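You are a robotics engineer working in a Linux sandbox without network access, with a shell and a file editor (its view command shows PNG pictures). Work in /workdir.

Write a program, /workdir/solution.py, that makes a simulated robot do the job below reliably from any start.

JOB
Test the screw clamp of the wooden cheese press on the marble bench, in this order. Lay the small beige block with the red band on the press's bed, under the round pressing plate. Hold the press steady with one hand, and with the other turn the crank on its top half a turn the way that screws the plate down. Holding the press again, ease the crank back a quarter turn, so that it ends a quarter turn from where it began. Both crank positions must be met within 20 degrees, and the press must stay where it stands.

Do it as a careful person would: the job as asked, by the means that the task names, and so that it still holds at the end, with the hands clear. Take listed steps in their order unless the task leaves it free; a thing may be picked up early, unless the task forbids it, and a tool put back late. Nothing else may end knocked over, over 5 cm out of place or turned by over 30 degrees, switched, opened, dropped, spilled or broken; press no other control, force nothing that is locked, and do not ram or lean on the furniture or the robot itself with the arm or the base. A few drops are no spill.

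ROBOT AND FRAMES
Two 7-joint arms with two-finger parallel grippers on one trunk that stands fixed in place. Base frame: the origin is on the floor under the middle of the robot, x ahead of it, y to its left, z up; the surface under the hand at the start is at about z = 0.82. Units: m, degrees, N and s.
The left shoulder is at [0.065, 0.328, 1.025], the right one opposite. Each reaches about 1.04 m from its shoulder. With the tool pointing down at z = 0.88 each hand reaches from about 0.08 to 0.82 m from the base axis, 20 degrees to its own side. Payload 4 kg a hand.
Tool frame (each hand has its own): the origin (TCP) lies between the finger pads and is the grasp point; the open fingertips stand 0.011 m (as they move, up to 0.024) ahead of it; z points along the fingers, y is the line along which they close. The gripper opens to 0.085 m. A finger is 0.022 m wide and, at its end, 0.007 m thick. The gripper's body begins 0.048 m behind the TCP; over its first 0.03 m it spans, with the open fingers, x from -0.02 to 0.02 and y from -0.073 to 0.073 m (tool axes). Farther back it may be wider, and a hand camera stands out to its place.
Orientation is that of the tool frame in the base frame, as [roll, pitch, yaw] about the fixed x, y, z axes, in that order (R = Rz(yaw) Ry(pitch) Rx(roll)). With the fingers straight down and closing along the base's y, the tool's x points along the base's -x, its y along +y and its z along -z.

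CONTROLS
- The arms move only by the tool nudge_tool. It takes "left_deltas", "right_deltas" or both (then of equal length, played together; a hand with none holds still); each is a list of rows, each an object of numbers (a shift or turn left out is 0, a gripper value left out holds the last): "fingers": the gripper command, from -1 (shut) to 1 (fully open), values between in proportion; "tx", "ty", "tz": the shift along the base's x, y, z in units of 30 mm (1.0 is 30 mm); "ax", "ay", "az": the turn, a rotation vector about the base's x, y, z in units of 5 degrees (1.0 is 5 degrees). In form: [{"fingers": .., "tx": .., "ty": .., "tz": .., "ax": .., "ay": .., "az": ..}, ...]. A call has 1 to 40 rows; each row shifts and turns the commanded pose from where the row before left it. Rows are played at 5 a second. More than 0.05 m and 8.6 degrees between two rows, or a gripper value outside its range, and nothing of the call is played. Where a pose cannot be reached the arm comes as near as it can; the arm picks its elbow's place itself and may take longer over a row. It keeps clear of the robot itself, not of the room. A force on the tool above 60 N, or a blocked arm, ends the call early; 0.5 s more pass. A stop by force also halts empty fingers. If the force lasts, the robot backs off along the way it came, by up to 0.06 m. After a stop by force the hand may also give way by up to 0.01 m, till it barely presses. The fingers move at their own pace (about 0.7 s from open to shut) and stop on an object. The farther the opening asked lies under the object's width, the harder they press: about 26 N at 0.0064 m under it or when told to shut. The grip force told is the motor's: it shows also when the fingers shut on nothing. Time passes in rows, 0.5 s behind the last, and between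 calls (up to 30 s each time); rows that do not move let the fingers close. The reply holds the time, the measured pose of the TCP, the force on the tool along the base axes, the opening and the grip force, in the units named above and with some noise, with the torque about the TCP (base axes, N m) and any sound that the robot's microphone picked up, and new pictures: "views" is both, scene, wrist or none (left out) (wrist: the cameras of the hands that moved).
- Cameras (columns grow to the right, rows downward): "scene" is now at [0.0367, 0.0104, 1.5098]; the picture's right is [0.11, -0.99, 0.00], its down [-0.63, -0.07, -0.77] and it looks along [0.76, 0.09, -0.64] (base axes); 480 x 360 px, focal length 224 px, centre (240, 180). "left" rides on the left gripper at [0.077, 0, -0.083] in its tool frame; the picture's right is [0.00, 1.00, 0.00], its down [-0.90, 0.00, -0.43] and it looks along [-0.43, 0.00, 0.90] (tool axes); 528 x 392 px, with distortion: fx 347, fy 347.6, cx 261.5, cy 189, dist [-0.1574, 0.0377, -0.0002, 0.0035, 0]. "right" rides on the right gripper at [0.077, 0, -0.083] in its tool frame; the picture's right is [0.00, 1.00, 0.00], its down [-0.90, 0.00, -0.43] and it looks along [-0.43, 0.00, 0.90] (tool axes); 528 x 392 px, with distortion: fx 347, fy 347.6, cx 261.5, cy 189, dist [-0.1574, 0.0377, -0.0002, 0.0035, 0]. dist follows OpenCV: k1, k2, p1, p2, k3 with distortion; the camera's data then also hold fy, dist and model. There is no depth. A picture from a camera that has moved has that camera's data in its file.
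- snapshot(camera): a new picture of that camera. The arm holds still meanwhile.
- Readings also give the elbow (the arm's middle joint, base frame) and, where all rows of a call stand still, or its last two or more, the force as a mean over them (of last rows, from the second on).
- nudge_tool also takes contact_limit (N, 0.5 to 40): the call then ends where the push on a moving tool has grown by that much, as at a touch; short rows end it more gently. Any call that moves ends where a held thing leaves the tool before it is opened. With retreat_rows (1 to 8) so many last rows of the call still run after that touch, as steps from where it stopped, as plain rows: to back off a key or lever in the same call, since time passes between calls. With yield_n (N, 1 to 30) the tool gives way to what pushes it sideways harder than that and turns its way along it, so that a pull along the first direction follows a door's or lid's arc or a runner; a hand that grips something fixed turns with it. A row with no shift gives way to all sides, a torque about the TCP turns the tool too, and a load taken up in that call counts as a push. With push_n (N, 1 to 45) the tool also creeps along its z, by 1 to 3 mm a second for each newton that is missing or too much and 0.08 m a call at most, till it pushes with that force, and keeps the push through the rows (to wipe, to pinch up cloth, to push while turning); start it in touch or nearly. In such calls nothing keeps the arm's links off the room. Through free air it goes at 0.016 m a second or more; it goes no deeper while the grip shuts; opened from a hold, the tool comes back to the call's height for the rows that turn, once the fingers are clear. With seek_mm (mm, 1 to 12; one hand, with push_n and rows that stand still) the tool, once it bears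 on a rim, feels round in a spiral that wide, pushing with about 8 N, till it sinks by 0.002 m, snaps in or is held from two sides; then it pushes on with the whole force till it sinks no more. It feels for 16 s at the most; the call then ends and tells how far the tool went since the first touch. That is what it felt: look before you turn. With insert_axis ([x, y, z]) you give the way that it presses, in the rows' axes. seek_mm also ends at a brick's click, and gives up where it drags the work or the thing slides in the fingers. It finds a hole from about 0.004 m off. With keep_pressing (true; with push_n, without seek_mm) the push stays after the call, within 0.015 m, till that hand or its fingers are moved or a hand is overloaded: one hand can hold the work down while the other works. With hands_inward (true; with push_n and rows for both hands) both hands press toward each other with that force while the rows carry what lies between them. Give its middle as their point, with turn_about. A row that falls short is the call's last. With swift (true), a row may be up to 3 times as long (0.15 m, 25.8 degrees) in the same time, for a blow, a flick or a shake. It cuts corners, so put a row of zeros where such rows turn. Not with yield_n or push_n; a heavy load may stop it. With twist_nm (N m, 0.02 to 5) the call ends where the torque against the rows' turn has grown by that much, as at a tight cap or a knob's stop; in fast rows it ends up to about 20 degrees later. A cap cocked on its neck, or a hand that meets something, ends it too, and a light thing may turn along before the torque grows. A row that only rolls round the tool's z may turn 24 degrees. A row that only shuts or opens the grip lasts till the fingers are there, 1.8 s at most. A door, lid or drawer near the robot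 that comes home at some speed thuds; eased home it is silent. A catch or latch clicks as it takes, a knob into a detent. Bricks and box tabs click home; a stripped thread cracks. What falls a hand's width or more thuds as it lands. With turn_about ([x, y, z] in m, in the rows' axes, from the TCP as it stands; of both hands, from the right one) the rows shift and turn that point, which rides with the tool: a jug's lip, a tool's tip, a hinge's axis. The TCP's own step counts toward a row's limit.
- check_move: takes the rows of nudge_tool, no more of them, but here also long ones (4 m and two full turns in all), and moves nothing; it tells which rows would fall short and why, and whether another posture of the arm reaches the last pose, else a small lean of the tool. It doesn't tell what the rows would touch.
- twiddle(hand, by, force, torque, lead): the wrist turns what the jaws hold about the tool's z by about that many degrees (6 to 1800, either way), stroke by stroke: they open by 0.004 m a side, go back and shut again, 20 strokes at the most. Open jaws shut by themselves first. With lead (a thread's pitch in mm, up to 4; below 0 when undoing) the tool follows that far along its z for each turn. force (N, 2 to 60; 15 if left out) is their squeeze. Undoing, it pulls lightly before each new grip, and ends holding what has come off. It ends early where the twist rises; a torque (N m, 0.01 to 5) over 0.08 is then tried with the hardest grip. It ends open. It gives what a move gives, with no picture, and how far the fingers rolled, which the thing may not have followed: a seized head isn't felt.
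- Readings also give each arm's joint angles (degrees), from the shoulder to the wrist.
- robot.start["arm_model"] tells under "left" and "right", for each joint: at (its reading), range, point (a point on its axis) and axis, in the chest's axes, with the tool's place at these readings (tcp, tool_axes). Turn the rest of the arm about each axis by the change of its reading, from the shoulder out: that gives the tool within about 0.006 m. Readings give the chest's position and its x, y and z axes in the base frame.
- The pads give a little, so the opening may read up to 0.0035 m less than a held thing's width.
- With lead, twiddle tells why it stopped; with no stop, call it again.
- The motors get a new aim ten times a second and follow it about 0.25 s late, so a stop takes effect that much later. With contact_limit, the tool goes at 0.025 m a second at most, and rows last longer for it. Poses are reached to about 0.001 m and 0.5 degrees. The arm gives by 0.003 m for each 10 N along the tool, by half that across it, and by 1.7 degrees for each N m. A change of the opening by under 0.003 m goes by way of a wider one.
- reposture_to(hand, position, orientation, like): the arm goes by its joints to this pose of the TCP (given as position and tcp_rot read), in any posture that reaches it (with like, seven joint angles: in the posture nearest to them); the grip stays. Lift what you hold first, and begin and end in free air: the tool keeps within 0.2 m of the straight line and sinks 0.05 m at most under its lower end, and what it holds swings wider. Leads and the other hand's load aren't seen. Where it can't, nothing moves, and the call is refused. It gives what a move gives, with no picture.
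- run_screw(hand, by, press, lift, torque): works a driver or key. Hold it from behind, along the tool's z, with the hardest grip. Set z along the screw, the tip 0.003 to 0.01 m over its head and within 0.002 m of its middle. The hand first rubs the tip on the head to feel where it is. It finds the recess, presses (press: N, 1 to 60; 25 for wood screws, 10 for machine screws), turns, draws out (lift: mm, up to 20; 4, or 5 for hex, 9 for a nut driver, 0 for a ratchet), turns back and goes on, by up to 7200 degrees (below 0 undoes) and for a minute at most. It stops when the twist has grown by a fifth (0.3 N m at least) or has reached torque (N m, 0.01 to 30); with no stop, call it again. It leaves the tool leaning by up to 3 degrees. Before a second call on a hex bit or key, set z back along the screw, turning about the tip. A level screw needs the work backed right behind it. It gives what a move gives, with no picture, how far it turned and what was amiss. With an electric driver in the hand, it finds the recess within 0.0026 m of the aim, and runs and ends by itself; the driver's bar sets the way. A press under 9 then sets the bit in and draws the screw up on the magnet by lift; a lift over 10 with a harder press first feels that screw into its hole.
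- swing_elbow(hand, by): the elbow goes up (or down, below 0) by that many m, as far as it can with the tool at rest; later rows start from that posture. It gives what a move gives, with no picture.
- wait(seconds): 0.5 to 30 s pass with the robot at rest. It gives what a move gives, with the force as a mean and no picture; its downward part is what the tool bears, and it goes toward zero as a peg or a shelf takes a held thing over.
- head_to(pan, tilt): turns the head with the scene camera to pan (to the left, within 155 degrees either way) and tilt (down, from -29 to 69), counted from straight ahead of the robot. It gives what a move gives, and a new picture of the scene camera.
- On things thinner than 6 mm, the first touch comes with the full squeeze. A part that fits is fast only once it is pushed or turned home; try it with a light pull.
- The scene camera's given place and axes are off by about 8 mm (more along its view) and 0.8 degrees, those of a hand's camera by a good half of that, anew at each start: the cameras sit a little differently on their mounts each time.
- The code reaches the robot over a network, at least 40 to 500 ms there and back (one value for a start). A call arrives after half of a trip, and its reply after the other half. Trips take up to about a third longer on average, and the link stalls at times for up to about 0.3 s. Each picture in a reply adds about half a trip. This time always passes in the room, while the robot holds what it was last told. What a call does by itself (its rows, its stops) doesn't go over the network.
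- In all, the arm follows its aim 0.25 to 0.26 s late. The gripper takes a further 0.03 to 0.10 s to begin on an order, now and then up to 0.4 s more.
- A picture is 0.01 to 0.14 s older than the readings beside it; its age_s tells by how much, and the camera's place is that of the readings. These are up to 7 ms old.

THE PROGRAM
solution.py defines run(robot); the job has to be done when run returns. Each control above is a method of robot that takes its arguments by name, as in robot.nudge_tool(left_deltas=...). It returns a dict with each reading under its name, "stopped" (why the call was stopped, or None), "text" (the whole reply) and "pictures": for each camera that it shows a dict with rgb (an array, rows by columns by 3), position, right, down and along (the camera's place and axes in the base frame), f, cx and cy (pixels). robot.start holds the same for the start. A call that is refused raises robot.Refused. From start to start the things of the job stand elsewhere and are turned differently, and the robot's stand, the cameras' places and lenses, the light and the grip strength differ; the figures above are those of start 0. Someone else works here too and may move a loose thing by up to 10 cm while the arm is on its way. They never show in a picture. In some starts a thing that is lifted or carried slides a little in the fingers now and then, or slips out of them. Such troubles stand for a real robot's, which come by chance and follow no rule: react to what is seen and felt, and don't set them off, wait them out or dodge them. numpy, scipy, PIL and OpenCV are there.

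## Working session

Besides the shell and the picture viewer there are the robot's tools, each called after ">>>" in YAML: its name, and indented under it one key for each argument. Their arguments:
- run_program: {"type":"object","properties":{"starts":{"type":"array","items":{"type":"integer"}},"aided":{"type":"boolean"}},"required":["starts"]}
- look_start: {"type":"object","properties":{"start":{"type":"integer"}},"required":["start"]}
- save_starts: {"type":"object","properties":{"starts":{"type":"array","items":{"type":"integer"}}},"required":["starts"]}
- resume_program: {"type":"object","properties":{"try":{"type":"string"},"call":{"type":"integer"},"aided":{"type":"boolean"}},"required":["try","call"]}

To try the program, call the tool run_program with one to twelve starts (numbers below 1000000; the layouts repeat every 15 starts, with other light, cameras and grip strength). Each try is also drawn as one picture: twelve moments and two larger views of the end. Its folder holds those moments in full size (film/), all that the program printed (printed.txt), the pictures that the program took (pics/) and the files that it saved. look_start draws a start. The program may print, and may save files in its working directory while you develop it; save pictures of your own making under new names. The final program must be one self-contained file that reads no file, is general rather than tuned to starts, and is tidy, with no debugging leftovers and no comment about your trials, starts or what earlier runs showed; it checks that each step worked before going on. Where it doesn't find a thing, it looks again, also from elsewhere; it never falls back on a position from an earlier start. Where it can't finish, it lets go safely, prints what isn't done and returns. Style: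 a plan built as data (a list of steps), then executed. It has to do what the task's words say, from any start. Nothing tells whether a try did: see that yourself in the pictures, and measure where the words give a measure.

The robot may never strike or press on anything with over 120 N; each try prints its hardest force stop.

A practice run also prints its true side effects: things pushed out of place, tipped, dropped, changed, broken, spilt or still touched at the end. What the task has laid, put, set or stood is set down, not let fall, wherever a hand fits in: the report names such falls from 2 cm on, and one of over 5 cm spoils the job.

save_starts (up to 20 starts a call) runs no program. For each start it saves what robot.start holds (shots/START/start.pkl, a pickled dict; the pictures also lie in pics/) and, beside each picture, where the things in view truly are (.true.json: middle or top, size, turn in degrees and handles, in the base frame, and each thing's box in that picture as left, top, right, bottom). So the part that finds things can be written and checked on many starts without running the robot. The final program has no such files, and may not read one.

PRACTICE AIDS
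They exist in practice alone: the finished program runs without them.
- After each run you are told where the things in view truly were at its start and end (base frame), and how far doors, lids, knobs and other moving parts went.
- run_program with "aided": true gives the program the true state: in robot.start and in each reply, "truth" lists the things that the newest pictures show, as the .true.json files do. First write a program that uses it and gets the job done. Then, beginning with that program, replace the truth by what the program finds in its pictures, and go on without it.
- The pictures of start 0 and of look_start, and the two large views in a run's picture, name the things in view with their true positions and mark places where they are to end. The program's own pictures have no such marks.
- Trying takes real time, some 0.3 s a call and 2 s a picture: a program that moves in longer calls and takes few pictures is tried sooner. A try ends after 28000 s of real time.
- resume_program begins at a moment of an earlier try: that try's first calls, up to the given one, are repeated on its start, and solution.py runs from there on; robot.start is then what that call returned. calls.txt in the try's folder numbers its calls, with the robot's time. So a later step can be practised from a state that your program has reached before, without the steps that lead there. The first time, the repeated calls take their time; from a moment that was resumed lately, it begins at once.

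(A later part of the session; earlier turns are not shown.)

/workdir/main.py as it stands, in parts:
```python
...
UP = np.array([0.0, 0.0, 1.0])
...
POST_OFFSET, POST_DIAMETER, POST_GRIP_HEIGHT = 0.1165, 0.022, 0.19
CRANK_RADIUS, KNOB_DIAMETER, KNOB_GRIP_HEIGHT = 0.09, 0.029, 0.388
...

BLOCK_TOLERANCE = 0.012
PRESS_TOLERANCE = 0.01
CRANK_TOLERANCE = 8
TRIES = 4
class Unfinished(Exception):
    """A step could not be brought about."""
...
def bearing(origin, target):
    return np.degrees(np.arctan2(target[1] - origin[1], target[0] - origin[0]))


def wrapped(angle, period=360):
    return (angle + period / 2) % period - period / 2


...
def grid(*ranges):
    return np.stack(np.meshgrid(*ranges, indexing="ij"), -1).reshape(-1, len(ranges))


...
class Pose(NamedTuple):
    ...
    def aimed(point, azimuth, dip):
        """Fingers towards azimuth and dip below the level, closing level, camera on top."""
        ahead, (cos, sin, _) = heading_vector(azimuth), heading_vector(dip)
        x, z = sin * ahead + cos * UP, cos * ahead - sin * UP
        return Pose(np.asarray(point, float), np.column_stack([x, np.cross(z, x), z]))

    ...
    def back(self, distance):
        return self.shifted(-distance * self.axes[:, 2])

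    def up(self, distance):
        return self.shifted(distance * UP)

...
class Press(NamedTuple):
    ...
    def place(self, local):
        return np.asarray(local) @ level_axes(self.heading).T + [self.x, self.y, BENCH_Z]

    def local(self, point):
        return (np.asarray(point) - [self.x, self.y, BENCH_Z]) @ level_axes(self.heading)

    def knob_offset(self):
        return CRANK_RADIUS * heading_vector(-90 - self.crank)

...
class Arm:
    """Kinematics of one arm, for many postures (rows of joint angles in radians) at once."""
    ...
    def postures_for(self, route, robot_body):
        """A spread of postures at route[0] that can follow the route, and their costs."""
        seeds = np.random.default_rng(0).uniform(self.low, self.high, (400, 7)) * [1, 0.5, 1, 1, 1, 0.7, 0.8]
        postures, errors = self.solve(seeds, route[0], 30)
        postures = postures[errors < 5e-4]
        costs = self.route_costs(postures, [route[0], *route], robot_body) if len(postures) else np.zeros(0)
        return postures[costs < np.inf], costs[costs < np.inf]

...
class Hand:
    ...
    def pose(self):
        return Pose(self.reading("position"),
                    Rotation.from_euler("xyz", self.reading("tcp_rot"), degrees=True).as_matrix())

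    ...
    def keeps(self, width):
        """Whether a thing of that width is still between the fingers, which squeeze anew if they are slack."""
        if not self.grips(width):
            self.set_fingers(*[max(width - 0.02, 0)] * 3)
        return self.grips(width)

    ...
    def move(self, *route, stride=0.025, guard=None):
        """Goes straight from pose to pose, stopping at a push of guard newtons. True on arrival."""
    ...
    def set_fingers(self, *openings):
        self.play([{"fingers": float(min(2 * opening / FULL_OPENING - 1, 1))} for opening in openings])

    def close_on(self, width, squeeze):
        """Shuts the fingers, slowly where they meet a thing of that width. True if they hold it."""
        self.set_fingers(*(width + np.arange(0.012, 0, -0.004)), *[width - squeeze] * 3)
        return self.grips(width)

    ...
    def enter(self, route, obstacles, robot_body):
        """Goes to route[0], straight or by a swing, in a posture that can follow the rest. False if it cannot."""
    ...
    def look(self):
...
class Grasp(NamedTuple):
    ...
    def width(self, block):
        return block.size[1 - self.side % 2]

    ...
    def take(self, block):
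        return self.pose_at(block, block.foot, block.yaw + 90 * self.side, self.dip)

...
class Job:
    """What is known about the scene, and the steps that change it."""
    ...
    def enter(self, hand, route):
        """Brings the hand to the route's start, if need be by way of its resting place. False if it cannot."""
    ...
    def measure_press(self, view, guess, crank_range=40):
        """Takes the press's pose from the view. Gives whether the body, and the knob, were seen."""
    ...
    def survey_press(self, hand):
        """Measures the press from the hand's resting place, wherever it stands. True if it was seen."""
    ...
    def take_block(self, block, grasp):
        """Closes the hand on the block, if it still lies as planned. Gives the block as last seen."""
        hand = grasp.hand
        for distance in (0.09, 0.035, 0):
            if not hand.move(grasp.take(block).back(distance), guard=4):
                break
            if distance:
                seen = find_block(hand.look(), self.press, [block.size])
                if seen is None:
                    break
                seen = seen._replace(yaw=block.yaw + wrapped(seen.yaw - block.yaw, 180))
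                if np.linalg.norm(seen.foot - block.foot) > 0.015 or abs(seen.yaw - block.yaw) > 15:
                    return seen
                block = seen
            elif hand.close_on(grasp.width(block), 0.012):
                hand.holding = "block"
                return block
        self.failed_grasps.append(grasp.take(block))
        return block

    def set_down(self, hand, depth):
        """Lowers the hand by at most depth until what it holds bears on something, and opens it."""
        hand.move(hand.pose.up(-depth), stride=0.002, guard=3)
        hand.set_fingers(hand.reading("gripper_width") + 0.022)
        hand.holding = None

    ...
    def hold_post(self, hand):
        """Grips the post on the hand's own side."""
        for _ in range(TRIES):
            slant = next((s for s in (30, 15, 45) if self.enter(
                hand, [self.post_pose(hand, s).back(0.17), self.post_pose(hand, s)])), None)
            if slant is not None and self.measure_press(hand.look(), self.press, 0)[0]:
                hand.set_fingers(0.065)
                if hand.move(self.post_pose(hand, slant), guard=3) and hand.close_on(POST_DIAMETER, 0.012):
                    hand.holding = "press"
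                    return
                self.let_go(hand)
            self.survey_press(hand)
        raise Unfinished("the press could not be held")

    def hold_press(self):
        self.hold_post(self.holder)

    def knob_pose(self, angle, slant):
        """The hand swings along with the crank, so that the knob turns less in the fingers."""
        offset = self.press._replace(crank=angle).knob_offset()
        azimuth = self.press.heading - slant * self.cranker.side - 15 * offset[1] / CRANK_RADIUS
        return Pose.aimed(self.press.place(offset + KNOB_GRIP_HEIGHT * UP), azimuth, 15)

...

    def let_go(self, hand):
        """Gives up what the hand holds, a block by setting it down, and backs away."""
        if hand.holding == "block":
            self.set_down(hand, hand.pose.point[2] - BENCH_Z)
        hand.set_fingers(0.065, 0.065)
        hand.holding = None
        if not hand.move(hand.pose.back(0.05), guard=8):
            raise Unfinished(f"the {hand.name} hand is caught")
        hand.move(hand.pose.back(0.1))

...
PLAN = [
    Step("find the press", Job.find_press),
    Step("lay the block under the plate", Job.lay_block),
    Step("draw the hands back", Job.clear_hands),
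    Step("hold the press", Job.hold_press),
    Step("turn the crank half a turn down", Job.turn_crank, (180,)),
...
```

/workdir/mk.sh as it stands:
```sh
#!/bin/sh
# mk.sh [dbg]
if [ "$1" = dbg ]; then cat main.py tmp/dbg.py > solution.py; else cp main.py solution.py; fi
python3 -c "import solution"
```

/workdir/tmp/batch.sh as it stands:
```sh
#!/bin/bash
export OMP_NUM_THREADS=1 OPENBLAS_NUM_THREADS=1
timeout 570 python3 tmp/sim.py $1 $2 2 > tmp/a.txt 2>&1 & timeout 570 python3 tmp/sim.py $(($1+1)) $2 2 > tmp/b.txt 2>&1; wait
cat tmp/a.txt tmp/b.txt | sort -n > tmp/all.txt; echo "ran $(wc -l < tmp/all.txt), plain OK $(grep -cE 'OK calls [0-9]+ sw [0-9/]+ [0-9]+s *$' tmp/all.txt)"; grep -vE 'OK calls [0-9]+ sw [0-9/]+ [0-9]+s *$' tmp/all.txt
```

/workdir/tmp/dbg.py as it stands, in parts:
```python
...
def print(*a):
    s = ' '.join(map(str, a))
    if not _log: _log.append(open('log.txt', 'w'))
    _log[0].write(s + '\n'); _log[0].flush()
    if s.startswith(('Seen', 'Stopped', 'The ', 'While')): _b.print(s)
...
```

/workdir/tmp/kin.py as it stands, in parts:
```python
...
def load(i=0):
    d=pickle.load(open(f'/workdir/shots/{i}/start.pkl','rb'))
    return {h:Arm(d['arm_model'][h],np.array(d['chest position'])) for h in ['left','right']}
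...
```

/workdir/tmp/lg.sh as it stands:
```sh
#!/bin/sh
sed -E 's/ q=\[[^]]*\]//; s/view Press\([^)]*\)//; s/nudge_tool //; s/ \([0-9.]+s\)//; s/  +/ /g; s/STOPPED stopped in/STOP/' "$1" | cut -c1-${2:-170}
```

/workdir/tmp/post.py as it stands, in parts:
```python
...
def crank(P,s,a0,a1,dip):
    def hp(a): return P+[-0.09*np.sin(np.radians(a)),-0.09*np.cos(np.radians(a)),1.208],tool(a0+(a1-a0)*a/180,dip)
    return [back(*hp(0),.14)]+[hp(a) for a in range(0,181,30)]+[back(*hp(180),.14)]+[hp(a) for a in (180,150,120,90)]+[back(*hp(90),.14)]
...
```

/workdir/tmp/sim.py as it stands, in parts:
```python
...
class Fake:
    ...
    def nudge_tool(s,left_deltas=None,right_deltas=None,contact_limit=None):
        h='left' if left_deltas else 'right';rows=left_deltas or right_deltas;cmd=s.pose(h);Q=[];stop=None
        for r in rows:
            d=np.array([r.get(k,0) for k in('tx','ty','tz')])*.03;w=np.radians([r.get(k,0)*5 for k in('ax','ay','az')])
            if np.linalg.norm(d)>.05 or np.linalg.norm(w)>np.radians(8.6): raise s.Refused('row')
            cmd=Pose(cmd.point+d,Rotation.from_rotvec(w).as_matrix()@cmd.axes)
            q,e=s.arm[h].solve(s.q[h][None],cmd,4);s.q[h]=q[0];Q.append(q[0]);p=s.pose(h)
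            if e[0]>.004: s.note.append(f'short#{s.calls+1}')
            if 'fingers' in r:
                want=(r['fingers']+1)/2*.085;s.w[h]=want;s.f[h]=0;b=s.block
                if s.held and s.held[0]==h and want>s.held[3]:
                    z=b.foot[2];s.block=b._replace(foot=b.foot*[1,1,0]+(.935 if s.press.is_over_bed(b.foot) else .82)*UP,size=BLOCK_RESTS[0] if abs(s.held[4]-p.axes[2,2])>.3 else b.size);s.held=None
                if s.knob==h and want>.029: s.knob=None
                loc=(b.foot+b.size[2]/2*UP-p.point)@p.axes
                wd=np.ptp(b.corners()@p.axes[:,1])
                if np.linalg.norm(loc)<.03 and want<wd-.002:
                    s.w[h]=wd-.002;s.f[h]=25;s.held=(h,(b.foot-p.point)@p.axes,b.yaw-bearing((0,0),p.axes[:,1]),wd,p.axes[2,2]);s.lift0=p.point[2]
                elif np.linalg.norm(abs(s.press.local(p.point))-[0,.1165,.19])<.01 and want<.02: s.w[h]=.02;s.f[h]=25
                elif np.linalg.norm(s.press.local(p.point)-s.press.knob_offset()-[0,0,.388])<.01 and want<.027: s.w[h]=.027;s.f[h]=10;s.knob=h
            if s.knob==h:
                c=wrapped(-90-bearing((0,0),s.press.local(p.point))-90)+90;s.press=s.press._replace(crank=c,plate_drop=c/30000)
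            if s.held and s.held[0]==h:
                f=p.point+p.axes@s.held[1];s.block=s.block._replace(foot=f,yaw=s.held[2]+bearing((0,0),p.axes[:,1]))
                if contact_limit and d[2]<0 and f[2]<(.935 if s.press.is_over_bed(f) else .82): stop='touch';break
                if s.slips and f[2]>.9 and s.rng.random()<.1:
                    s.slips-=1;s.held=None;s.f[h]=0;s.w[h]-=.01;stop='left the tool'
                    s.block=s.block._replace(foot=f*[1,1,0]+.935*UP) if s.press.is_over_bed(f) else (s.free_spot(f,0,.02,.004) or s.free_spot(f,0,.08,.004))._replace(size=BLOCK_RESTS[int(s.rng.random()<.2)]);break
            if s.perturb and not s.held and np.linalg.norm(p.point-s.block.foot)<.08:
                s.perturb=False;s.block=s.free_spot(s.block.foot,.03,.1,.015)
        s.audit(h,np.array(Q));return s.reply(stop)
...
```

```bash
cd /workdir && python3 - <<'E'
s=open('main.py').read()
def rep(a,b):
    global s
    assert s.count(a)==1,(s.count(a),a)
    s=s.replace(a,b)
i=s.index("    def knob_pose(self, angle, slant):");j=s.index("    def let_go(self, hand):")
s=s[:i]+'''    def knob_pose(self, angle, azimuth):
        offset = self.press._replace(crank=angle).knob_offset()
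        return Pose.aimed(self.press.place(offset + KNOB_GRIP_HEIGHT * UP), self.press.heading + azimuth, 15)

    def crank_strokes(self, target, slant):
        """The poses of each stroke to the target.

        The hand turns along with the knob, which would otherwise roll on the pads and lever the press.
        """
        ends = np.linspace(self.press.crank, target, 2 + int(abs(target - self.press.crank) / LONGEST_STROKE))
        return [[self.knob_pose(angle, (first + last) / 2 - angle - slant * self.cranker.side)
                 for angle in np.linspace(first, last, 10)] for first, last in zip(ends, ends[1:])]

    def face_crank(self, turned):
        """Brings the hand before the knob, ready to turn it, and measures the crank. Gives the hand's slant."""
        hand = self.cranker
        for _ in range(TRIES):
            for slant in (25, 12, 38, 0):
                way = sum(self.crank_strokes((self.press_at_first or self.press).crank + turned, slant), [])
                if self.enter(hand, [way[0].back(0.17), *way, way[-1].back(0.17)]):
                    before = self.press
                    if (all(self.measure_press(hand.look(), before))
                            and abs(self.press.crank - before.crank) < 25):
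                        return slant
                    break
            self.survey_press(hand)
        raise Unfinished("the crank could not be seen or reached")

    def make_stroke(self, stroke):
        """Takes a new grip on the knob and leads it along, if the press is held. True if it got to the end."""
        hand = self.cranker
        hand.set_fingers(0.06, 0.06)
        if not (self.holder.keeps(POST_DIAMETER) and hand.move(stroke[0], guard=3)
                and hand.close_on(KNOB_DIAMETER)):
            return False
        hand.holding = "crank"
        arrived = hand.move(*stroke[1:], guard=20)
        reached = -90 - bearing((0, 0), self.press.local(hand.pose.point))
        self.press = self.press._replace(crank=self.press.crank + wrapped(reached - self.press.crank))
        return arrived and hand.keeps(KNOB_DIAMETER)

    def turn_crank(self, turned):
        """Turns the crank until it stands that far, clockwise, from where it began."""
        for tries_left in range(TRIES, -1, -1):
            slant = self.face_crank(turned)
            self.press_at_first = self.press_at_first or self.press
            stands = self.press.crank - self.press_at_first.crank
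            report = f"the crank stands {stands:.0f} degrees from where it began"
            if abs(stands - turned) < CRANK_TOLERANCE:
                print(f"Seen: {report}.")
                return
            if not tries_left:
                raise Unfinished(report)
            for stroke in self.crank_strokes(self.press_at_first.crank + turned, slant):
                if not self.make_stroke(stroke):
                    break
            self.let_go(self.cranker)
            if not self.holder.keeps(POST_DIAMETER):
                self.let_go(self.holder)
                self.hold_press()

'''+s[j:]
rep('''    def close_on(self, width, squeeze):''','''    def close_on(self, width):''')
rep("*[width - squeeze] * 3)","*[width - 0.012] * 3)")
rep("hand.close_on(grasp.width(block), 0.012)","hand.close_on(grasp.width(block))")
rep("hand.close_on(POST_DIAMETER, 0.012)","hand.close_on(POST_DIAMETER)")
rep('''BLOCK_TOLERANCE = 0.012
''','''LONGEST_STROKE = 50
BLOCK_TOLERANCE = 0.012
''')
open('main.py','w').write(s)
E
sed -i 's/<.01 and want<.027: s.w\[h\]=.027;s.f\[h\]=10/<.01 and want<.027: s.w[h]=.027;s.f[h]=25/' tmp/sim.py; tmp/batch.sh 0 30
```

```text
ran 17, plain OK 15
1 L1 OK calls 128 sw 12/0 42s {'press': (-0.001, 36)}  
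7 L7 OK calls 121 sw 11/1 56s  ['short#45'] 
```

```bash
cd /workdir && cat tmp/a.txt tmp/b.txt | cut -c1-150; uptime
```

```text
0 L0 OK calls 119 sw 11/0 65s   
2 L2 OK calls 115 sw 10/1 74s   
4 L4 OK calls 99 sw 7/0 53s   
6 L6 OK calls 133 sw 10/1 66s   
8 L8 OK calls 114 sw 11/0 34s   
10 L10 OK calls 99 sw 9/0 26s   
12 L12 OK calls 171 sw 8/0 46s   
14 L14 OK calls 121 sw 10/0 85s   
1 L1 OK calls 128 sw 12/0 42s {'press': (-0.001, 36)}  
3 L3 OK calls 113 sw 10/0 35s   
5 L5 OK calls 102 sw 12/1 73s   
7 L7 OK calls 121 sw 11/1 56s  ['short#45'] 
9 L9 OK calls 158 sw 13/0 76s   
11 L11 OK calls 149 sw 12/1 88s   
13 L13 OK calls 156 sw 11/0 69s   
15 L0 OK calls 120 sw 12/0 66s   
17 L2 OK calls 100 sw 9/1 60s   
 19:29:02 up  3:11,  0 users,  load average: 1.63, 1.68, 1.01
```

```bash
cd /workdir && export OMP_NUM_THREADS=1 OPENBLAS_NUM_THREADS=1; for s in 11 7; do python3 tmp/sim.py v $s; sed -n '/Done: draw the hands back/,$p' tmp/simlog.txt | grep -E "enter|face_crank|reposture" | cut -c1-190; done; python3 -m cProfile -s tottime tmp/sim.py 4 5 | head -22
```

```text
11 L11 Seen: the press stands up to 0 mm from where it stood. calls 149 sw 12/1 83s   (array([ 0.   , -0.   ,  0.115]), 110, 0.02)
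> enter right [Pose([ 0.625 -0.15   1.055],az30,dip15),Pose([ 0.767 -0.068  1.011],az30,dip15)]
  #92 reposture_to right n=0 t=0 p=[ 0.625 -0.15   1.055] F=[0. 0. 0.] w=0.0700/0 q=[-27  30 -43 129  16 -42  12]
< enter  => True (0.9s) 
> face_crank 180
  > enter left [Pose([ 0.606 -0.033  1.252],az-2,dip15),Pose([ 0.77  -0.04   1.208],az-2,dip15),Pose([ 0.762 -0.04   1.208],az-7,dip15)..42]
  < enter  => False (13.0s) 
  > enter left [Pose([ 0.609 -0.07   1.252],az11,dip15),Pose([ 0.77  -0.04   1.208],az11,dip15),Pose([ 0.762 -0.04   1.208],az5,dip15)..42]
  < enter  => False (14.0s) 
  > enter left [Pose([0.612 0.004 1.252],az-16,dip15),Pose([ 0.77  -0.04   1.208],az-16,dip15),Pose([ 0.762 -0.04   1.208],az-20,dip15)..42]
    #97 reposture_to left n=0 t=0 p=[0.38 0.38 1.22] F=[0. 0. 0.] w=0.0850/0 q=[  99   -2  175  127  112 -107  -46]
    #98 reposture_to left n=0 t=0 p=[0.612 0.004 1.252] F=[0. 0. 0.] w=0.0850/0 q=[103  21  81 103  69   1 -91]
  < enter  => True (16.4s) 
< face_crank  => 38 (43.4s) 
> face_crank 180
  > enter left [Pose([0.621 0.209 1.252],az-25,dip15),Pose([0.77  0.14  1.208],az-25,dip15),Pose([0.77  0.14  1.208],az-25,dip15)..12]
  < enter  => True (1.6s) 
< face_crank  => 25 (1.6s) 
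> enter right [Pose([ 0.625 -0.15   1.055],az30,dip15),Pose([ 0.767 -0.068  1.011],az30,dip15)]
< enter  => True (0.9s) 
> face_crank 90
  > enter left [Pose([0.659 0.261 1.252],az-48,dip15),Pose([0.77  0.14  1.208],az-48,dip15),Pose([0.762 0.14  1.208],az-43,dip15)..22]
    #130 reposture_to left n=0 t=0 p=[0.659 0.261 1.252] F=[0. 0. 0.] w=0.0650/0 q=[115 -27 117  92 122 -45 -86]
  < enter  => True (2.5s) 
< face_crank  => 25 (2.5s) 
> face_crank 90
  > enter left [Pose([0.531 0.119 1.252],az-25,dip15),Pose([0.68  0.05  1.208],az-25,dip15),Pose([0.68  0.05  1.208],az-25,dip15)..12]
  < enter  => True (1.6s) 
< face_crank  => 25 (1.6s) 
#148 reposture_to right n=0 t=0 p=[ 0.38 -0.38  1.22] F=[0. 0. 0.] w=0.0650/0 q=[-115   14  -55  120  114  -95  -52]
#149 reposture_to left n=0 t=0 p=[0.38 0.38 1.22] F=[0. 0. 0.] w=0.0650/0 q=[ 49 -60  63 128 149 -36 -97]
7 L7 Seen: the press stands up to 0 mm from where it stood. calls 121 sw 11/1 53s  ['short#45'] (array([ 0.   , -0.   ,  0.115]), 70, 0.02)
> enter right [Pose([ 0.775 -0.1    1.055],az30,dip15),Pose([ 0.917 -0.018  1.011],az30,dip15)]
  #64 reposture_to right n=0 t=0 p=[ 0.775 -0.1    1.055] F=[0. 0. 0.] w=0.0850/0 q=[  28   38   27  101 -140   45  139]
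< enter  => True (0.7s) 
> face_crank 180
  > enter left [Pose([0.756 0.017 1.252],az-2,dip15),Pose([0.92  0.01  1.208],az-2,dip15),Pose([0.912 0.01  1.208],az-7,dip15)..42]
    #69 reposture_to left n=0 t=0 p=[0.38 0.38 1.22] F=[0. 0. 0.] w=0.0700/0 q=[ 94   3 175 133 -71 105 133]
    #70 reposture_to left n=0 t=0 p=[0.756 0.017 1.252] F=[0. 0. 0.] w=0.0700/0 q=[ 75  63 110  77 -88  41  21]
  < enter  => True (16.8s) 
< face_crank  => 25 (16.8s) 
> face_crank 180
  > enter left [Pose([0.771 0.259 1.252],az-25,dip15),Pose([0.92  0.19  1.208],az-25,dip15),Pose([0.92  0.19  1.208],az-25,dip15)..12]
  < enter  => True (1.5s) 
< face_crank  => 25 (1.5s) 
> enter right [Pose([ 0.775 -0.1    1.055],az30,dip15),Pose([ 0.917 -0.018  1.011],az30,dip15)]
< enter  => True (0.7s) 
> face_crank 90
  > enter left [Pose([0.809 0.311 1.252],az-47,dip15),Pose([0.92  0.19  1.208],az-47,dip15),Pose([0.912 0.19  1.208],az-42,dip15)..22]
    #102 reposture_to left n=0 t=0 p=[0.809 0.311 1.252] F=[0. 0. 0.] w=0.0650/0 q=[  -4   43   40   54 -101   83   88]
  < enter  => True (1.6s) 
< face_crank  => 25 (1.6s) 
> face_crank 90
  > enter left [Pose([0.681 0.169 1.252],az-25,dip15),Pose([0.83  0.1   1.208],az-25,dip15),Pose([0.83  0.1   1.208],az-25,dip15)..12]
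    #115 reposture_to left n=0 t=0 p=[0.681 0.169 1.252] F=[0. 0. 0.] w=0.0650/0 q=[  49   10   51  104 -103   29  104]
  < enter  => True (1.3s) 
< face_crank  => 25 (1.3s) 
#120 reposture_to right n=0 t=0 p=[ 0.38 -0.38  1.22] F=[0. 0. 0.] w=0.0650/0 q=[ 33 -17  92 127 -66  85 126]
4 L4 OK calls 99 sw 7/0 61s   
         4356745 function calls (4339869 primitive calls) in 62.618 seconds

   Ordered by: internal time

   ncalls  tottime  percall  cumtime  percall filename:lineno(function)
    11214   14.927    0.001   19.721    0.002 main.py:507(frames)
     2330    9.840    0.004   44.967    0.019 main.py:524(solve)
     8561    7.595    0.001    8.183    0.001 _linalg.py:1689(svd)
     1116    3.941    0.004    4.157    0.004 main.py:480(hand_clearance)
       56    3.053    0.055   38.795    0.693 main.py:536(route_costs)
     8363    2.124    0.000    2.661    0.000 _linalg.py:382(solve)
    23042    1.632    0.000    1.731    0.000 shape_base.py:380(stack)
     9671    1.539    0.000    2.636    0.000 numeric.py:2373(isclose)
    78498    1.273    0.000    1.667    0.000 numeric.py:910(outer)
     8929    1.095    0.000    2.800    0.000 numeric.py:1556(cross)
    60261    1.052    0.000    1.052    0.000 {method 'reduce' of 'numpy.ufunc' objects}
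     9663    0.908    0.000    1.172    0.000 _linalg.py:2380(det)
    29240    0.574    0.000    0.750    0.000 _twodim_base_impl.py:176(eye)
    53615    0.565    0.000    0.783    0.000 numeric.py:1420(normalize_axis_tuple)
    16740    0.485    0.000    0.485    0.000 _methods.py:98(_clip)
    26807    0.396    0.000    1.386    0.000 numeric.py:1482(moveaxis)
```

```bash
cd /workdir && cat > tmp/feas.py <<'E'
import sys,pickle;sys.path.insert(0,'.')
from main import *
s=pickle.load(open('shots/0/start.pkl','rb'))
arm={h:Arm(s['arm_model'][h],np.array(s['chest position']),np.array(s['chest axes'])) for h in('left','right')}
mast=grid((-0.03,0.03),(0,),np.arange(.9,1.6,.05));body=cKDTree(mast)
def way(press,a,b,dip,stroke,slant):
    ends=np.linspace(a,b,1+int(np.ceil(abs(b-a)/stroke)));w=[]
    for f,l in zip(ends,ends[1:]):
        for c in np.linspace(f,l,10):
            w.append(Pose.aimed(press.place(press._replace(crank=c).knob_offset()+.388*UP),(f+l)/2-c-slant,dip))
    return [w[0].back(.17),*w,w[-1].back(.17)]
for dip in map(int,sys.argv[1:]):
  for stroke in (45,30):
    for slant in (25,38):
        out=[]
        for P in ((.67,.15),(.77,.05),(.92,.1)):
            q,c=arm['left'].postures_for(way(Press(*P,0),0,180,dip,stroke,slant),body)
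            out.append('%3d %5.1f'%(len(c),c.min() if len(c) else -1))
        print(dip,stroke,slant,' | '.join(out),flush=True)
E
export OMP_NUM_THREADS=1 OPENBLAS_NUM_THREADS=1; python3 tmp/feas.py 0 15 35 > tmp/a.txt & python3 tmp/feas.py 5 25 45 > tmp/b.txt; wait; sort -n tmp/a.txt tmp/b.txt
```

```text
0 30 25  38  20.3 |  34  15.1 |  27  16.6
0 30 38  16  21.7 |  33  17.9 |  31  15.8
0 45 25  27  20.0 |  24  16.2 |   4  16.6
0 45 38  21  21.1 |  17  19.8 |   0  -1.0
5 30 25  36  16.9 |  40  12.6 |  39  13.0
5 30 38  32  18.3 |  29  13.4 |  33  15.5
5 45 25  35  16.5 |  36  12.1 |  13  14.3
5 45 38  19  18.5 |  15  13.2 |   0  -1.0
15 30 25   4  14.7 |  30  12.6 |  40  18.9
15 30 38  11  14.2 |  39  12.6 |   0  -1.0
15 45 25   0  -1.0 |   7  12.3 |  17  20.8
15 45 38  12  14.9 |  10  12.3 |   0  -1.0
25 30 25  13  16.5 |  16  16.7 |  68  17.3
25 30 38  16  21.8 |  34  19.4 |   0  -1.0
25 45 25  12  18.5 |  12  16.7 |   0  -1.0
25 45 38   8  20.6 |  32  20.9 |   0  -1.0
35 30 25  77  12.4 |  74  12.2 |   0  -1.0
35 30 38  57  13.5 |  86  13.6 |   0  -1.0
35 45 25  41  13.0 |  55  12.2 |   0  -1.0
35 45 38  51  15.8 |  64  14.3 |   0  -1.0
45 30 25  78  10.1 |  97  13.9 |   0  -1.0
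45 30 38  90  10.9 |   0  -1.0 |   0  -1.0
45 45 25  56   9.9 |   0  -1.0 |   0  -1.0
45 45 38  52  14.9 |   0  -1.0 |   0  -1.0
```

```bash
cd /workdir && python3 - <<'E'
s=open('main.py').read()
def rep(a,b):
    global s
    assert s.count(a)==1,(s.count(a),a)
    s=s.replace(a,b)
rep("self.press.heading + azimuth, 15)","self.press.heading + azimuth, 5)")
rep("LONGEST_STROKE = 50","LONGEST_STROKE = 38")
rep("for angle in np.linspace(first, last, 10)]","for angle in np.linspace(first, last, 9)]")
rep("for slant in (25, 12, 38, 0):","for slant in (25, 15, 35, 5):")
open('main.py','w').write(s)
E
tmp/batch.sh 0 30; cat tmp/all.txt | awk '{print $1,$5,$7,$8}' | tr '\n' ';'
```

```text
ran 25, plain OK 22
1 L1 OK calls 136 sw 10/0 47s {'press': (-0.001, 36)}  
7 L7 OK calls 128 sw 9/0 46s  ['short#45'] 
22 L7 OK calls 142 sw 9/0 55s {'cup': (-0.01, 54)}  
0 127 10/1 51s;1 136 10/0 47s;2 123 9/1 44s;3 121 10/0 40s;4 107 6/0 30s;5 109 10/0 28s;6 141 9/1 46s;7 128 9/0 46s;8 122 9/0 31s;9 166 12/1 57s;10 107 7/0 25s;11 156 10/0 39s;12 179 8/0 46s;13 165 11/1 62s;14 129 11/1 58s;15 128 11/1 55s;16 123 10/1 44s;17 108 8/1 52s;18 121 9/0 48s;19 121 8/0 45s;20 121 9/0 41s;21 107 7/0 32s;22 142 9/0 55s;23 109 10/0 35s;25 136 8/0 25s;
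```

```bash
cd /workdir && ./mk.sh dbg
```

```text
(no output)
```

>>> run_program:
  starts: [22,23,30,26]
  aided: true

```text
start 22: the program ran to its end; ended at 281 s after 108 calls; force stops 0; side effects: none; picture: runs/018_start22/film.png
truly, at the start (base frame, m): guava paste block middle [0.708, -0.078, 0.83], turned -155.0 degrees; cheese press bed top [0.92, 0.1, 0.935], turned -90.0 degrees; cheese press middle [0.902, 0.1, 0.985], turned -90.0 degrees; cheese press screw middle [0.92, 0.042, 1.185], turned to 0.0 degrees (shut 0.0, open 360.0); hooped curd middle [0.7, 0.35, 0.848], turned 90.0 degrees
truly, at the end (base frame, m): guava paste block middle [0.92, 0.099, 0.945], turned -109.0 degrees; cheese press bed top [0.92, 0.1, 0.935], turned -90.0 degrees; cheese press middle [0.902, 0.1, 0.985], turned -90.0 degrees; cheese press screw middle [0.861, 0.101, 1.185], turned to 90.7 degrees (shut 0.0, open 360.0)
truly, parts that move: cheese press screw turns from 0 (shut) to 360 (open) degrees: 0 at the start, 0 to 179 on the way, 90.7 at the end; sprung follower of the cheese press slides from 0 (shut) to 20 (open) mm: -0 at the start, -0 to -0 on the way, -0 at the end; cheese press spindle slides from 0 (shut) to 48 (open) mm: 0 at the start, 0 to 6 on the way, 3 at the end; churn dasher turns from 0 (shut) to 360 (open) degrees: -0 at the start, -0 to -0 on the way, -0 at the end; mould drawer slides from 0 (shut) to 331 (open) mm: 0 at the start, 0 to 0 on the way, 0 at the end; dishcloth drawer slides from 0 (shut) to 331 (open) mm: 0 at the start, 0 to 0 on the way, 0 at the end; lantern crank turns from 0 (shut) to 360 (open) degrees: -0 at the start, -0 to -0 on the way, -0 at the end; butter churn crank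 turns from 0 (shut) to 360 (open) degrees: -0 at the start, -0 to -0 on the way, -0 at the end
Seen: the block lies 1 mm from the middle of the bed.
Seen: the crank stands 178 degrees from where it began.
Seen: the plate has sunk by 6 mm.
Seen: the crank stands 90 degrees from where it began.
Seen: the press stands up to 3 mm from where it stood.

start 23: the program ran to its end; ended at 358 s after 140 calls; force stops 0; side effects: none; picture: runs/018_start23/film.png
truly, at the start (base frame, m): guava paste block middle [0.544, -0.022, 0.83], turned -102.0 degrees; cheese press bed top [0.77, 0.05, 0.935], turned -90.0 degrees; cheese press middle [0.752, 0.05, 0.985], turned -90.0 degrees; cheese press screw middle [0.77, -0.008, 1.185], turned to 0.0 degrees (shut 0.0, open 360.0); hooped curd middle [0.55, 0.3, 0.848], turned 90.0 degrees; cream jug middle [0.579, -0.268, 0.883], turned 150.0 degrees; hooped curd middle [0.55, 0.42, 0.848], turned 90.0 degrees; butter churn crank middle [0.73, -0.565, 1.03], turned to -0.0 degrees (shut 0.0, open 360.0)
truly, at the end (base frame, m): guava paste block middle [0.771, 0.048, 0.945], turned -111.0 degrees; cheese press bed top [0.77, 0.05, 0.935], turned -90.0 degrees; cheese press middle [0.752, 0.05, 0.985], turned -90.0 degrees; cheese press screw middle [0.712, 0.05, 1.185], turned to 90.5 degrees (shut 0.0, open 360.0); hooped curd middle [0.55, 0.42, 0.848], turned 90.0 degrees; hooped curd middle [0.55, 0.3, 0.848], turned 90.0 degrees; cream jug middle [0.579, -0.268, 0.883], turned 150.0 degrees; butter churn crank middle [0.73, -0.565, 1.03], turned to -0.0 degrees (shut 0.0, open 360.0)
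truly, parts that move: cheese press screw turns from 0 (shut) to 360 (open) degrees: 0 at the start, 0 to 179.5 on the way, 90.5 at the end; butter churn crank turns from 0 (shut) to 360 (open) degrees: -0 at the start, -0 to -0 on the way, -0 at the end; sprung follower of the cheese press slides from 0 (shut) to 20 (open) mm: -0 at the start, -0 to -0 on the way, -0 at the end; cheese press spindle slides from 0 (shut) to 48 (open) mm: 0 at the start, 0 to 6 on the way, 3 at the end; dishcloth drawer slides from 0 (shut) to 331 (open) mm: 0 at the start, 0 to 0 on the way, 0 at the end; lantern crank turns from 0 (shut) to 360 (open) degrees: -0 at the start, -0 to -0 on the way, -0 at the end; churn dasher turns from 0 (shut) to 360 (open) degrees: -0 at the start, -0 to -0 on the way, -0 at the end; first meat safe door turns from 0 (shut) to 100 (open) degrees: 0 at the start, 0 to 0 on the way, 0 at the end
The block slipped out of the fingers.
Seen: the block lies 2 mm from the middle of the bed.
Seen: the crank stands 179 degrees from where it began.
Seen: the plate has sunk by 6 mm.
Seen: the crank stands 90 degrees from where it began.
Seen: the press stands up to 1 mm from where it stood.

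start 30: the program ran to its end; ended at 307 s after 111 calls; force stops 0; side effects: none; picture: runs/018_start30/film.png
truly, at the start (base frame, m): guava paste block middle [0.44, 0.095, 0.83], turned -31.0 degrees; cheese press bed top [0.67, 0.15, 0.935], turned -90.0 degrees; cheese press middle [0.652, 0.15, 0.985], turned -90.0 degrees; cheese press screw middle [0.67, 0.092, 1.185], turned to 0.0 degrees (shut 0.0, open 360.0); hooped curd middle [0.45, 0.4, 0.848], turned 90.0 degrees; butter churn crank middle [0.63, -0.465, 1.03], turned to -0.0 degrees (shut 0.0, open 360.0); cream jug middle [0.479, -0.168, 0.883], turned 150.0 degrees; butter churn middle [0.637, -0.4, 0.95], turned -90.0 degrees; hooped curd middle [0.45, 0.52, 0.848], turned 90.0 degrees; cheese press spindle middle [0.67, 0.15, 1.086], slid to 0.0 (shut 0.0, open 0.048); churn dasher middle [0.63, -0.4, 0.889], turned to -0.0 degrees (shut 0.0, open 360.0); sprung follower of the cheese press middle [0.67, 0.15, 1.028], slid to -0.0 (shut 0.0, open 0.02); whey cup middle [0.535, 0.134, 0.858], turned -90.0 degrees
truly, at the end (base frame, m): guava paste block middle [0.674, 0.148, 0.945], turned -70.0 degrees; cheese press bed top [0.67, 0.15, 0.935], turned -90.0 degrees; cheese press middle [0.652, 0.15, 0.985], turned -90.0 degrees; cheese press screw middle [0.612, 0.151, 1.185], turned to 91.3 degrees (shut 0.0, open 360.0); butter churn crank middle [0.63, -0.465, 1.03], turned to -0.0 degrees (shut 0.0, open 360.0); hooped curd middle [0.45, 0.4, 0.848], turned 90.0 degrees; cheese press spindle middle [0.67, 0.15, 1.083], slid to 0.003 (shut 0.0, open 0.048); butter churn middle [0.637, -0.4, 0.95], turned -90.0 degrees; hooped curd middle [0.45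, 0.52, 0.848], turned 90.0 degrees; churn dasher middle [0.63, -0.4, 0.889], turned to -0.0 degrees (shut 0.0, open 360.0); cream jug middle [0.479, -0.168, 0.883], turned 150.0 degrees; sprung follower of the cheese press middle [0.67, 0.15, 1.025], slid to -0.0 (shut 0.0, open 0.02); first meat safe door middle [0.609, -0.225, 1.549], turned to 0.0 degrees (shut 0.0, open 100.0); second meat safe door middle [0.609, -0.575, 1.549], turned to 0.0 degrees (shut 0.0, open 100.0)
truly, parts that move: cheese press screw turns from 0 (shut) to 360 (open) degrees: 0 at the start, 0 to 179.9 on the way, 91.3 at the end; butter churn crank turns from 0 (shut) to 360 (open) degrees: -0 at the start, -0 to -0 on the way, -0 at the end; cheese press spindle slides from 0 (shut) to 48 (open) mm: 0 at the start, 0 to 6 on the way, 3 at the end; churn dasher turns from 0 (shut) to 360 (open) degrees: -0 at the start, -0 to -0 on the way, -0 at the end; sprung follower of the cheese press slides from 0 (shut) to 20 (open) mm: -0 at the start, -0 to -0 on the way, -0 at the end; first meat safe door turns from 0 (shut) to 100 (open) degrees: 0 at the start, 0 to 0 on the way, 0 at the end; second meat safe door turns from 0 (shut) to 100 (open) degrees: 0 at the start, 0 to 0 on the way, 0 at the end; dishcloth drawer slides from 0 (shut) to 331 (open) mm: 0 at the start, 0 to 0 on the way, 0 at the end
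Seen: the block lies 3 mm from the middle of the bed.
Seen: the crank stands 179 degrees from where it began.
Seen: the plate has sunk by 6 mm.
Seen: the crank stands 90 degrees from where it began.
Seen: the press stands up to 2 mm from where it stood.

start 26: the program ran to its end; ended at 289 s after 107 calls; force stops 0; side effects: none; picture: runs/018_start26/film.png
truly, at the start (base frame, m): guava paste block middle [0.459, 0.075, 0.83], turned -78.0 degrees; cheese press bed top [0.77, 0.05, 0.935], turned -90.0 degrees; cheese press middle [0.752, 0.05, 0.985], turned -90.0 degrees; cheese press screw middle [0.77, -0.008, 1.185], turned to 0.0 degrees (shut 0.0, open 360.0); hooped curd middle [0.55, 0.3, 0.848], turned 90.0 degrees; cream jug middle [0.579, -0.268, 0.883], turned 150.0 degrees; hooped curd middle [0.55, 0.42, 0.848], turned 90.0 degrees; butter churn crank middle [0.73, -0.565, 1.03], turned to -0.0 degrees (shut 0.0, open 360.0)
truly, at the end (base frame, m): guava paste block middle [0.771, 0.051, 0.945], turned -71.0 degrees; cheese press bed top [0.77, 0.05, 0.935], turned -90.0 degrees; cheese press middle [0.752, 0.05, 0.985], turned -90.0 degrees; cheese press screw middle [0.712, 0.051, 1.185], turned to 91.2 degrees (shut 0.0, open 360.0); hooped curd middle [0.55, 0.42, 0.848], turned 90.0 degrees; hooped curd middle [0.55, 0.3, 0.848], turned 90.0 degrees; cream jug middle [0.579, -0.268, 0.883], turned 150.0 degrees; butter churn crank middle [0.73, -0.565, 1.03], turned to -0.0 degrees (shut 0.0, open 360.0)
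truly, parts that move: cheese press screw turns from 0 (shut) to 360 (open) degrees: 0 at the start, 0 to 181 on the way, 91.2 at the end; butter churn crank turns from 0 (shut) to 360 (open) degrees: -0 at the start, -0 to -0 on the way, -0 at the end; sprung follower of the cheese press slides from 0 (shut) to 20 (open) mm: -0 at the start, -0 to -0 on the way, -0 at the end; cheese press spindle slides from 0 (shut) to 48 (open) mm: 0 at the start, 0 to 6 on the way, 3 at the end; dishcloth drawer slides from 0 (shut) to 331 (open) mm: 0 at the start, 0 to 0 on the way, 0 at the end; lantern crank turns from 0 (shut) to 360 (open) degrees: -0 at the start, -0 to -0 on the way, -0 at the end; churn dasher turns from 0 (shut) to 360 (open) degrees: -0 at the start, -0 to -0 on the way, -0 at the end; first meat safe door turns from 0 (shut) to 100 (open) degrees: 0 at the start, 0 to 0 on the way, 0 at the end
Seen: the block lies 3 mm from the middle of the bed.
Seen: the crank stands 180 degrees from where it began.
Seen: the plate has sunk by 6 mm.
Seen: the crank stands 91 degrees from where it began.
Seen: the press stands up to 2 mm from where it stood.
```

```bash
cd /workdir && cat > tmp/onside.py <<'E'

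_first = [True]
_grasps, _carry = Job.grasps, Job.carry_block
def _g(self, block, hand):
    g = _grasps(self, block, hand)
    return [x for x in g if x.side % 2 and x.dip < 60] if _first[0] else g
def _cb(self, block, grasp):
    if not _first[0]: return _carry(self, block, grasp)
    _first[0] = False
    h = grasp.hand; t = grasp.take(block); az = block.yaw + 90 * grasp.side
    p = t.point + [-0.02, 0, 0.04]
    h.move(t.up(0.04), Pose.aimed(p, az, grasp.dip + 62))
    self.set_down(h, 0.05)
    h.move(h.pose.back(0.05), Pose.aimed(h.pose.point + 0.1 * UP, az, 70))
    return block.foot
Job.grasps, Job.carry_block = _g, _cb
del PLAN[3:]
E
cat main.py tmp/dbg.py tmp/onside.py > solution.py; python3 -c "import solution"
```

```text
(no output)
```

>>> run_program:
  starts: [26,23]
  aided: true

```text
start 26: the program ran to its end; ended at 170 s after 56 calls; force stops 0; side effects: guava paste block on the floor; guava paste block was dropped, not set down; guava paste block was let fall 81 cm into its place; picture: runs/019_start26/film.png
truly, at the start (base frame, m): guava paste block middle [0.459, 0.075, 0.83], turned -78.0 degrees; cheese press bed top [0.77, 0.05, 0.935], turned -90.0 degrees; cheese press middle [0.752, 0.05, 0.985], turned -90.0 degrees; cheese press screw middle [0.77, -0.008, 1.185], turned to 0.0 degrees (shut 0.0, open 360.0); hooped curd middle [0.55, 0.3, 0.848], turned 90.0 degrees; cream jug middle [0.579, -0.268, 0.883], turned 150.0 degrees; hooped curd middle [0.55, 0.42, 0.848], turned 90.0 degrees; butter churn crank middle [0.73, -0.565, 1.03], turned to -0.0 degrees (shut 0.0, open 360.0)
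truly, at the end (base frame, m): guava paste block middle [0.373, 0.083, 0.01], turned -26.0 degrees; cheese press bed top [0.77, 0.05, 0.935], turned -90.0 degrees; cheese press middle [0.752, 0.05, 0.985], turned -90.0 degrees; cheese press screw middle [0.77, -0.008, 1.185], turned to 0.0 degrees (shut 0.0, open 360.0); hooped curd middle [0.55, 0.42, 0.848], turned 90.0 degrees; hooped curd middle [0.55, 0.3, 0.848], turned 90.0 degrees; wind-up lantern middle [0.85, 0.55, 0.942], turned -90.0 degrees; lantern crank middle [0.85, 0.47, 0.861], turned to -0.0 degrees (shut 0.0, open 360.0); cream jug middle [0.579, -0.268, 0.883], turned 150.0 degrees; butter churn crank middle [0.73, -0.565, 1.03], turned to -0.0 degrees (shut 0.0, open 360.0)
truly, parts that move: cheese press screw turns from 0 (shut) to 360 (open) degrees: 0 at the start, 0 to 0 on the way, 0 at the end; butter churn crank turns from 0 (shut) to 360 (open) degrees: -0 at the start, -0 to -0 on the way, -0 at the end; sprung follower of the cheese press slides from 0 (shut) to 20 (open) mm: -0 at the start, -0 to -0 on the way, -0 at the end; cheese press spindle slides from 0 (shut) to 48 (open) mm: 0 at the start, 0 to 0 on the way, 0 at the end; dishcloth drawer slides from 0 (shut) to 331 (open) mm: 0 at the start, 0 to 0 on the way, 0 at the end; lantern switch turns from -11 (shut) to 11 (open) degrees: -11 at the start, -11 to -11 on the way, -11 at the end; lantern crank turns from 0 (shut) to 360 (open) degrees: -0 at the start, -0 to -0 on the way, -0 at the end; churn dasher turns from 0 (shut) to 360 (open) degrees: -0 at the start, -0 to -0 on the way, -0 at the end
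Stopped: the block is not in sight. Not done: lay the block under the plate; draw the hands back.

start 23: the program ran to its end; ended at 162 s after 62 calls; force stops 0; side effects: none; picture: runs/019_start23/film.png
truly, at the start (base frame, m): guava paste block middle [0.544, -0.022, 0.83], turned -102.0 degrees; cheese press bed top [0.77, 0.05, 0.935], turned -90.0 degrees; cheese press middle [0.752, 0.05, 0.985], turned -90.0 degrees; cheese press screw middle [0.77, -0.008, 1.185], turned to 0.0 degrees (shut 0.0, open 360.0); hooped curd middle [0.55, 0.3, 0.848], turned 90.0 degrees; cream jug middle [0.579, -0.268, 0.883], turned 150.0 degrees; hooped curd middle [0.55, 0.42, 0.848], turned 90.0 degrees; butter churn crank middle [0.73, -0.565, 1.03], turned to -0.0 degrees (shut 0.0, open 360.0)
truly, at the end (base frame, m): guava paste block middle [0.771, 0.049, 0.945], turned -111.0 degrees; cheese press bed top [0.77, 0.05, 0.935], turned -90.0 degrees; cheese press middle [0.753, 0.05, 0.985], turned -90.0 degrees; cheese press screw middle [0.77, -0.008, 1.185], turned to 0.0 degrees (shut 0.0, open 360.0); hooped curd middle [0.55, 0.42, 0.848], turned 90.0 degrees; hooped curd middle [0.55, 0.3, 0.848], turned 90.0 degrees; cream jug middle [0.579, -0.268, 0.883], turned 150.0 degrees; butter churn crank middle [0.73, -0.565, 1.03], turned to -0.0 degrees (shut 0.0, open 360.0)
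truly, parts that move: cheese press screw turns from 0 (shut) to 360 (open) degrees: 0 at the start, 0 to 0 on the way, 0 at the end; butter churn crank turns from 0 (shut) to 360 (open) degrees: -0 at the start, -0 to -0 on the way, -0 at the end; sprung follower of the cheese press slides from 0 (shut) to 20 (open) mm: -0 at the start, -0 to -0 on the way, -0 at the end; cheese press spindle slides from 0 (shut) to 48 (open) mm: 0 at the start, 0 to 0 on the way, 0 at the end; dishcloth drawer slides from 0 (shut) to 331 (open) mm: 0 at the start, 0 to 0 on the way, 0 at the end; lantern crank turns from 0 (shut) to 360 (open) degrees: -0 at the start, -0 to -0 on the way, -0 at the end
Seen: the block lies 2 mm from the middle of the bed.
```

```bash
cd /workdir && for r in runs/019_*; do echo $r; tmp/lg.sh $r/log.txt 200 | grep -E "approach_block =>|< locate|STOP|Seen|slipped|Stopped|find_block|w=0.0[1-4][0-9]*/[1-9]" | sed -E 's/STOP .* T /STOP T /'; done
```

```text
runs/019_start23
 < find_block => Block([ 0.545 -0.023 0.82 ],77.8,0.02) 
 < find_block => Block([ 0.545 -0.023 0.82 ],78.0,0.02) 
< locate_block => [left,Block([ 0.545 -0.023 0.82 ],78.0,0.02)] 
< approach_block => Grasp(left,s3,dip52,az-21,pd52,[ 0.718 -0.012 0.935]) 
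 < find_block [[0.05,0.032,0.02]] => Block([ 0.544 -0.023 0.82 ],78.4,0.02) 
 < find_block [[0.05,0.032,0.02]] => Block([ 0.544 -0.022 0.82 ],78.4,0.02) 
 #19 left n=6 t=63 p=[ 0.536 -0.021 0.848] F=[-0.5 0.7 2. ] w=0.0482/34 T [0.544, -0.023, 0.83] -102
#20 left n=14 t=66 p=[ 0.518 -0.021 0.888] F=[ 0.3 0.1 -0.3] w=0.0482/35 T [0.506, -0.019, 0.873] -102
#21 left n=27 t=71 p=[ 0.518 -0.021 0.854] F=[ 0.1 -1.3 0.6] w=0.0482/34 STOP row 20 (left hand): the force on the tool changed by as much as was asked; the commanded pose now lies on the row's line, 
 < find_block => Block([ 0.516 -0.021 0.82 ],78.2,0.032) 
 < find_block => Block([ 0.516 -0.021 0.82 ],77.0,0.032) 
< locate_block => [left,Block([ 0.516 -0.021 0.82 ],77.0,0.032)] 
< approach_block => Grasp(left,s3,dip62,az-21,pd7,[ 0.718 -0.012 0.935]) 
 < find_block [[0.05,0.02,0.032]] => Block([ 0.515 -0.021 0.82 ],78.0,0.032) 
 < find_block [[0.05,0.02,0.032]] => Block([ 0.515 -0.021 0.82 ],76.9,0.032) 
 #39 left n=6 t=105 p=[ 0.507 -0.019 0.856] F=[-0.2 0.4 2.2] w=0.0475/35 T [0.515, -0.021, 0.836] -103
 #40 left n=18 t=109 p=[ 0.557 -0.059 0.992] F=[ 0.8 1.4 -0.5] w=0.0475/35 T [0.577, -0.066, 0.988] -111
 #41 left n=8 t=116 p=[ 0.711 -0.009 0.995] F=[-0.5 0.1 -0.5] w=0.0475/36 T [0.73, -0.016, 0.985] -110
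 #42 left n=22 t=121 p=[ 0.713 -0.009 0.962] F=[ 0.4 -0.6 0.3] w=0.0475/35 STOP row 21 (left hand): the force on the tool changed by as much as was asked; the commanded pose now lies on the row's line
 < find_block => Block([ 0.723 -0.014 0.935],71.6,0.02) 
< locate_block => [left,Block([ 0.723 -0.014 0.935],71.6,0.02)] 
< approach_block => Grasp(left,s3,dip30,az-20,pd30,[0.77 0.049 0.935]) 
 < find_block [[0.05,0.032,0.02]] => Block([ 0.723 -0.014 0.935],67.9,0.02) 
 < find_block [[0.05,0.032,0.02]] => Block([ 0.723 -0.013 0.935],72.0,0.02) 
 #54 left n=6 t=141 p=[ 0.716 -0.011 0.958] F=[-0.5 -0.3 0.4] w=0.0479/35 T [0.723, -0.013, 0.945] -110
 #55 left n=2 t=142 p=[ 0.717 -0.012 0.966] F=[-0.2 -0.6 -0.5] w=0.0479/34 T [0.723, -0.014, 0.953] -110
 #56 left n=5 t=146 p=[0.763 0.052 0.967] F=[ 0.6 -1. -0.5] w=0.0479/35 T [0.77, 0.05, 0.954] -111
 #57 left n=13 t=148 p=[0.764 0.051 0.958] F=[-0.7 0. 0.9] w=0.0479/35 STOP row 8 (left hand): the force on the tool changed by as much as was asked; the commanded pose now lies on the row's line, as 
 < find_block => Block([0.771 0.047 0.935],66.2,0.02) 
< locate_block => [left,Block([0.771 0.047 0.935],66.2,0.02)] 
Seen: the block lies 2 mm from the middle of the bed.
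runs/019_start26
 < find_block => Block([0.461 0.076 0.82 ],101.8,0.02) 
 < find_block => Block([0.461 0.077 0.82 ],102.2,0.02) 
< locate_block => [right,Block([0.461 0.077 0.82 ],102.2,0.02)] 
< approach_block => Grasp(right,s3,dip52,az20,pd52,[0.714 0.114 0.935]) 
 < find_block [[0.05,0.032,0.02]] => Block([0.461 0.076 0.82 ],101.1,0.02) 
 < find_block [[0.05,0.032,0.02]] => Block([0.46 0.076 0.82 ],102.5,0.02) 
 #19 right n=6 t=53 p=[0.455 0.074 0.847] F=[-0.4 0.3 0.6] w=0.0476/35 T [0.459, 0.075, 0.83] -78
#20 right n=14 t=56 p=[0.433 0.073 0.888] F=[-0.4 -0.4 0.2] w=0.0476/36 T [0.42, 0.071, 0.876] -78
#21 right n=27 t=62 p=[0.432 0.074 0.847] F=[-1.6 0.1 -0.6] w=0.0476/36 STOP row 24 (right hand): the force on the tool changed by as much as was asked; the commanded pose now lies on the row's line, 
 < find_block => None 
 < find_block => None 
 < find_block => None 
 < find_block => None 
 < find_block => None 
 < find_block => None 
 < find_block => None 
 < find_block => None 
 < find_block => None 
Stopped: the block is not in sight. Not done: lay the block under the plate; draw the hands back.
```

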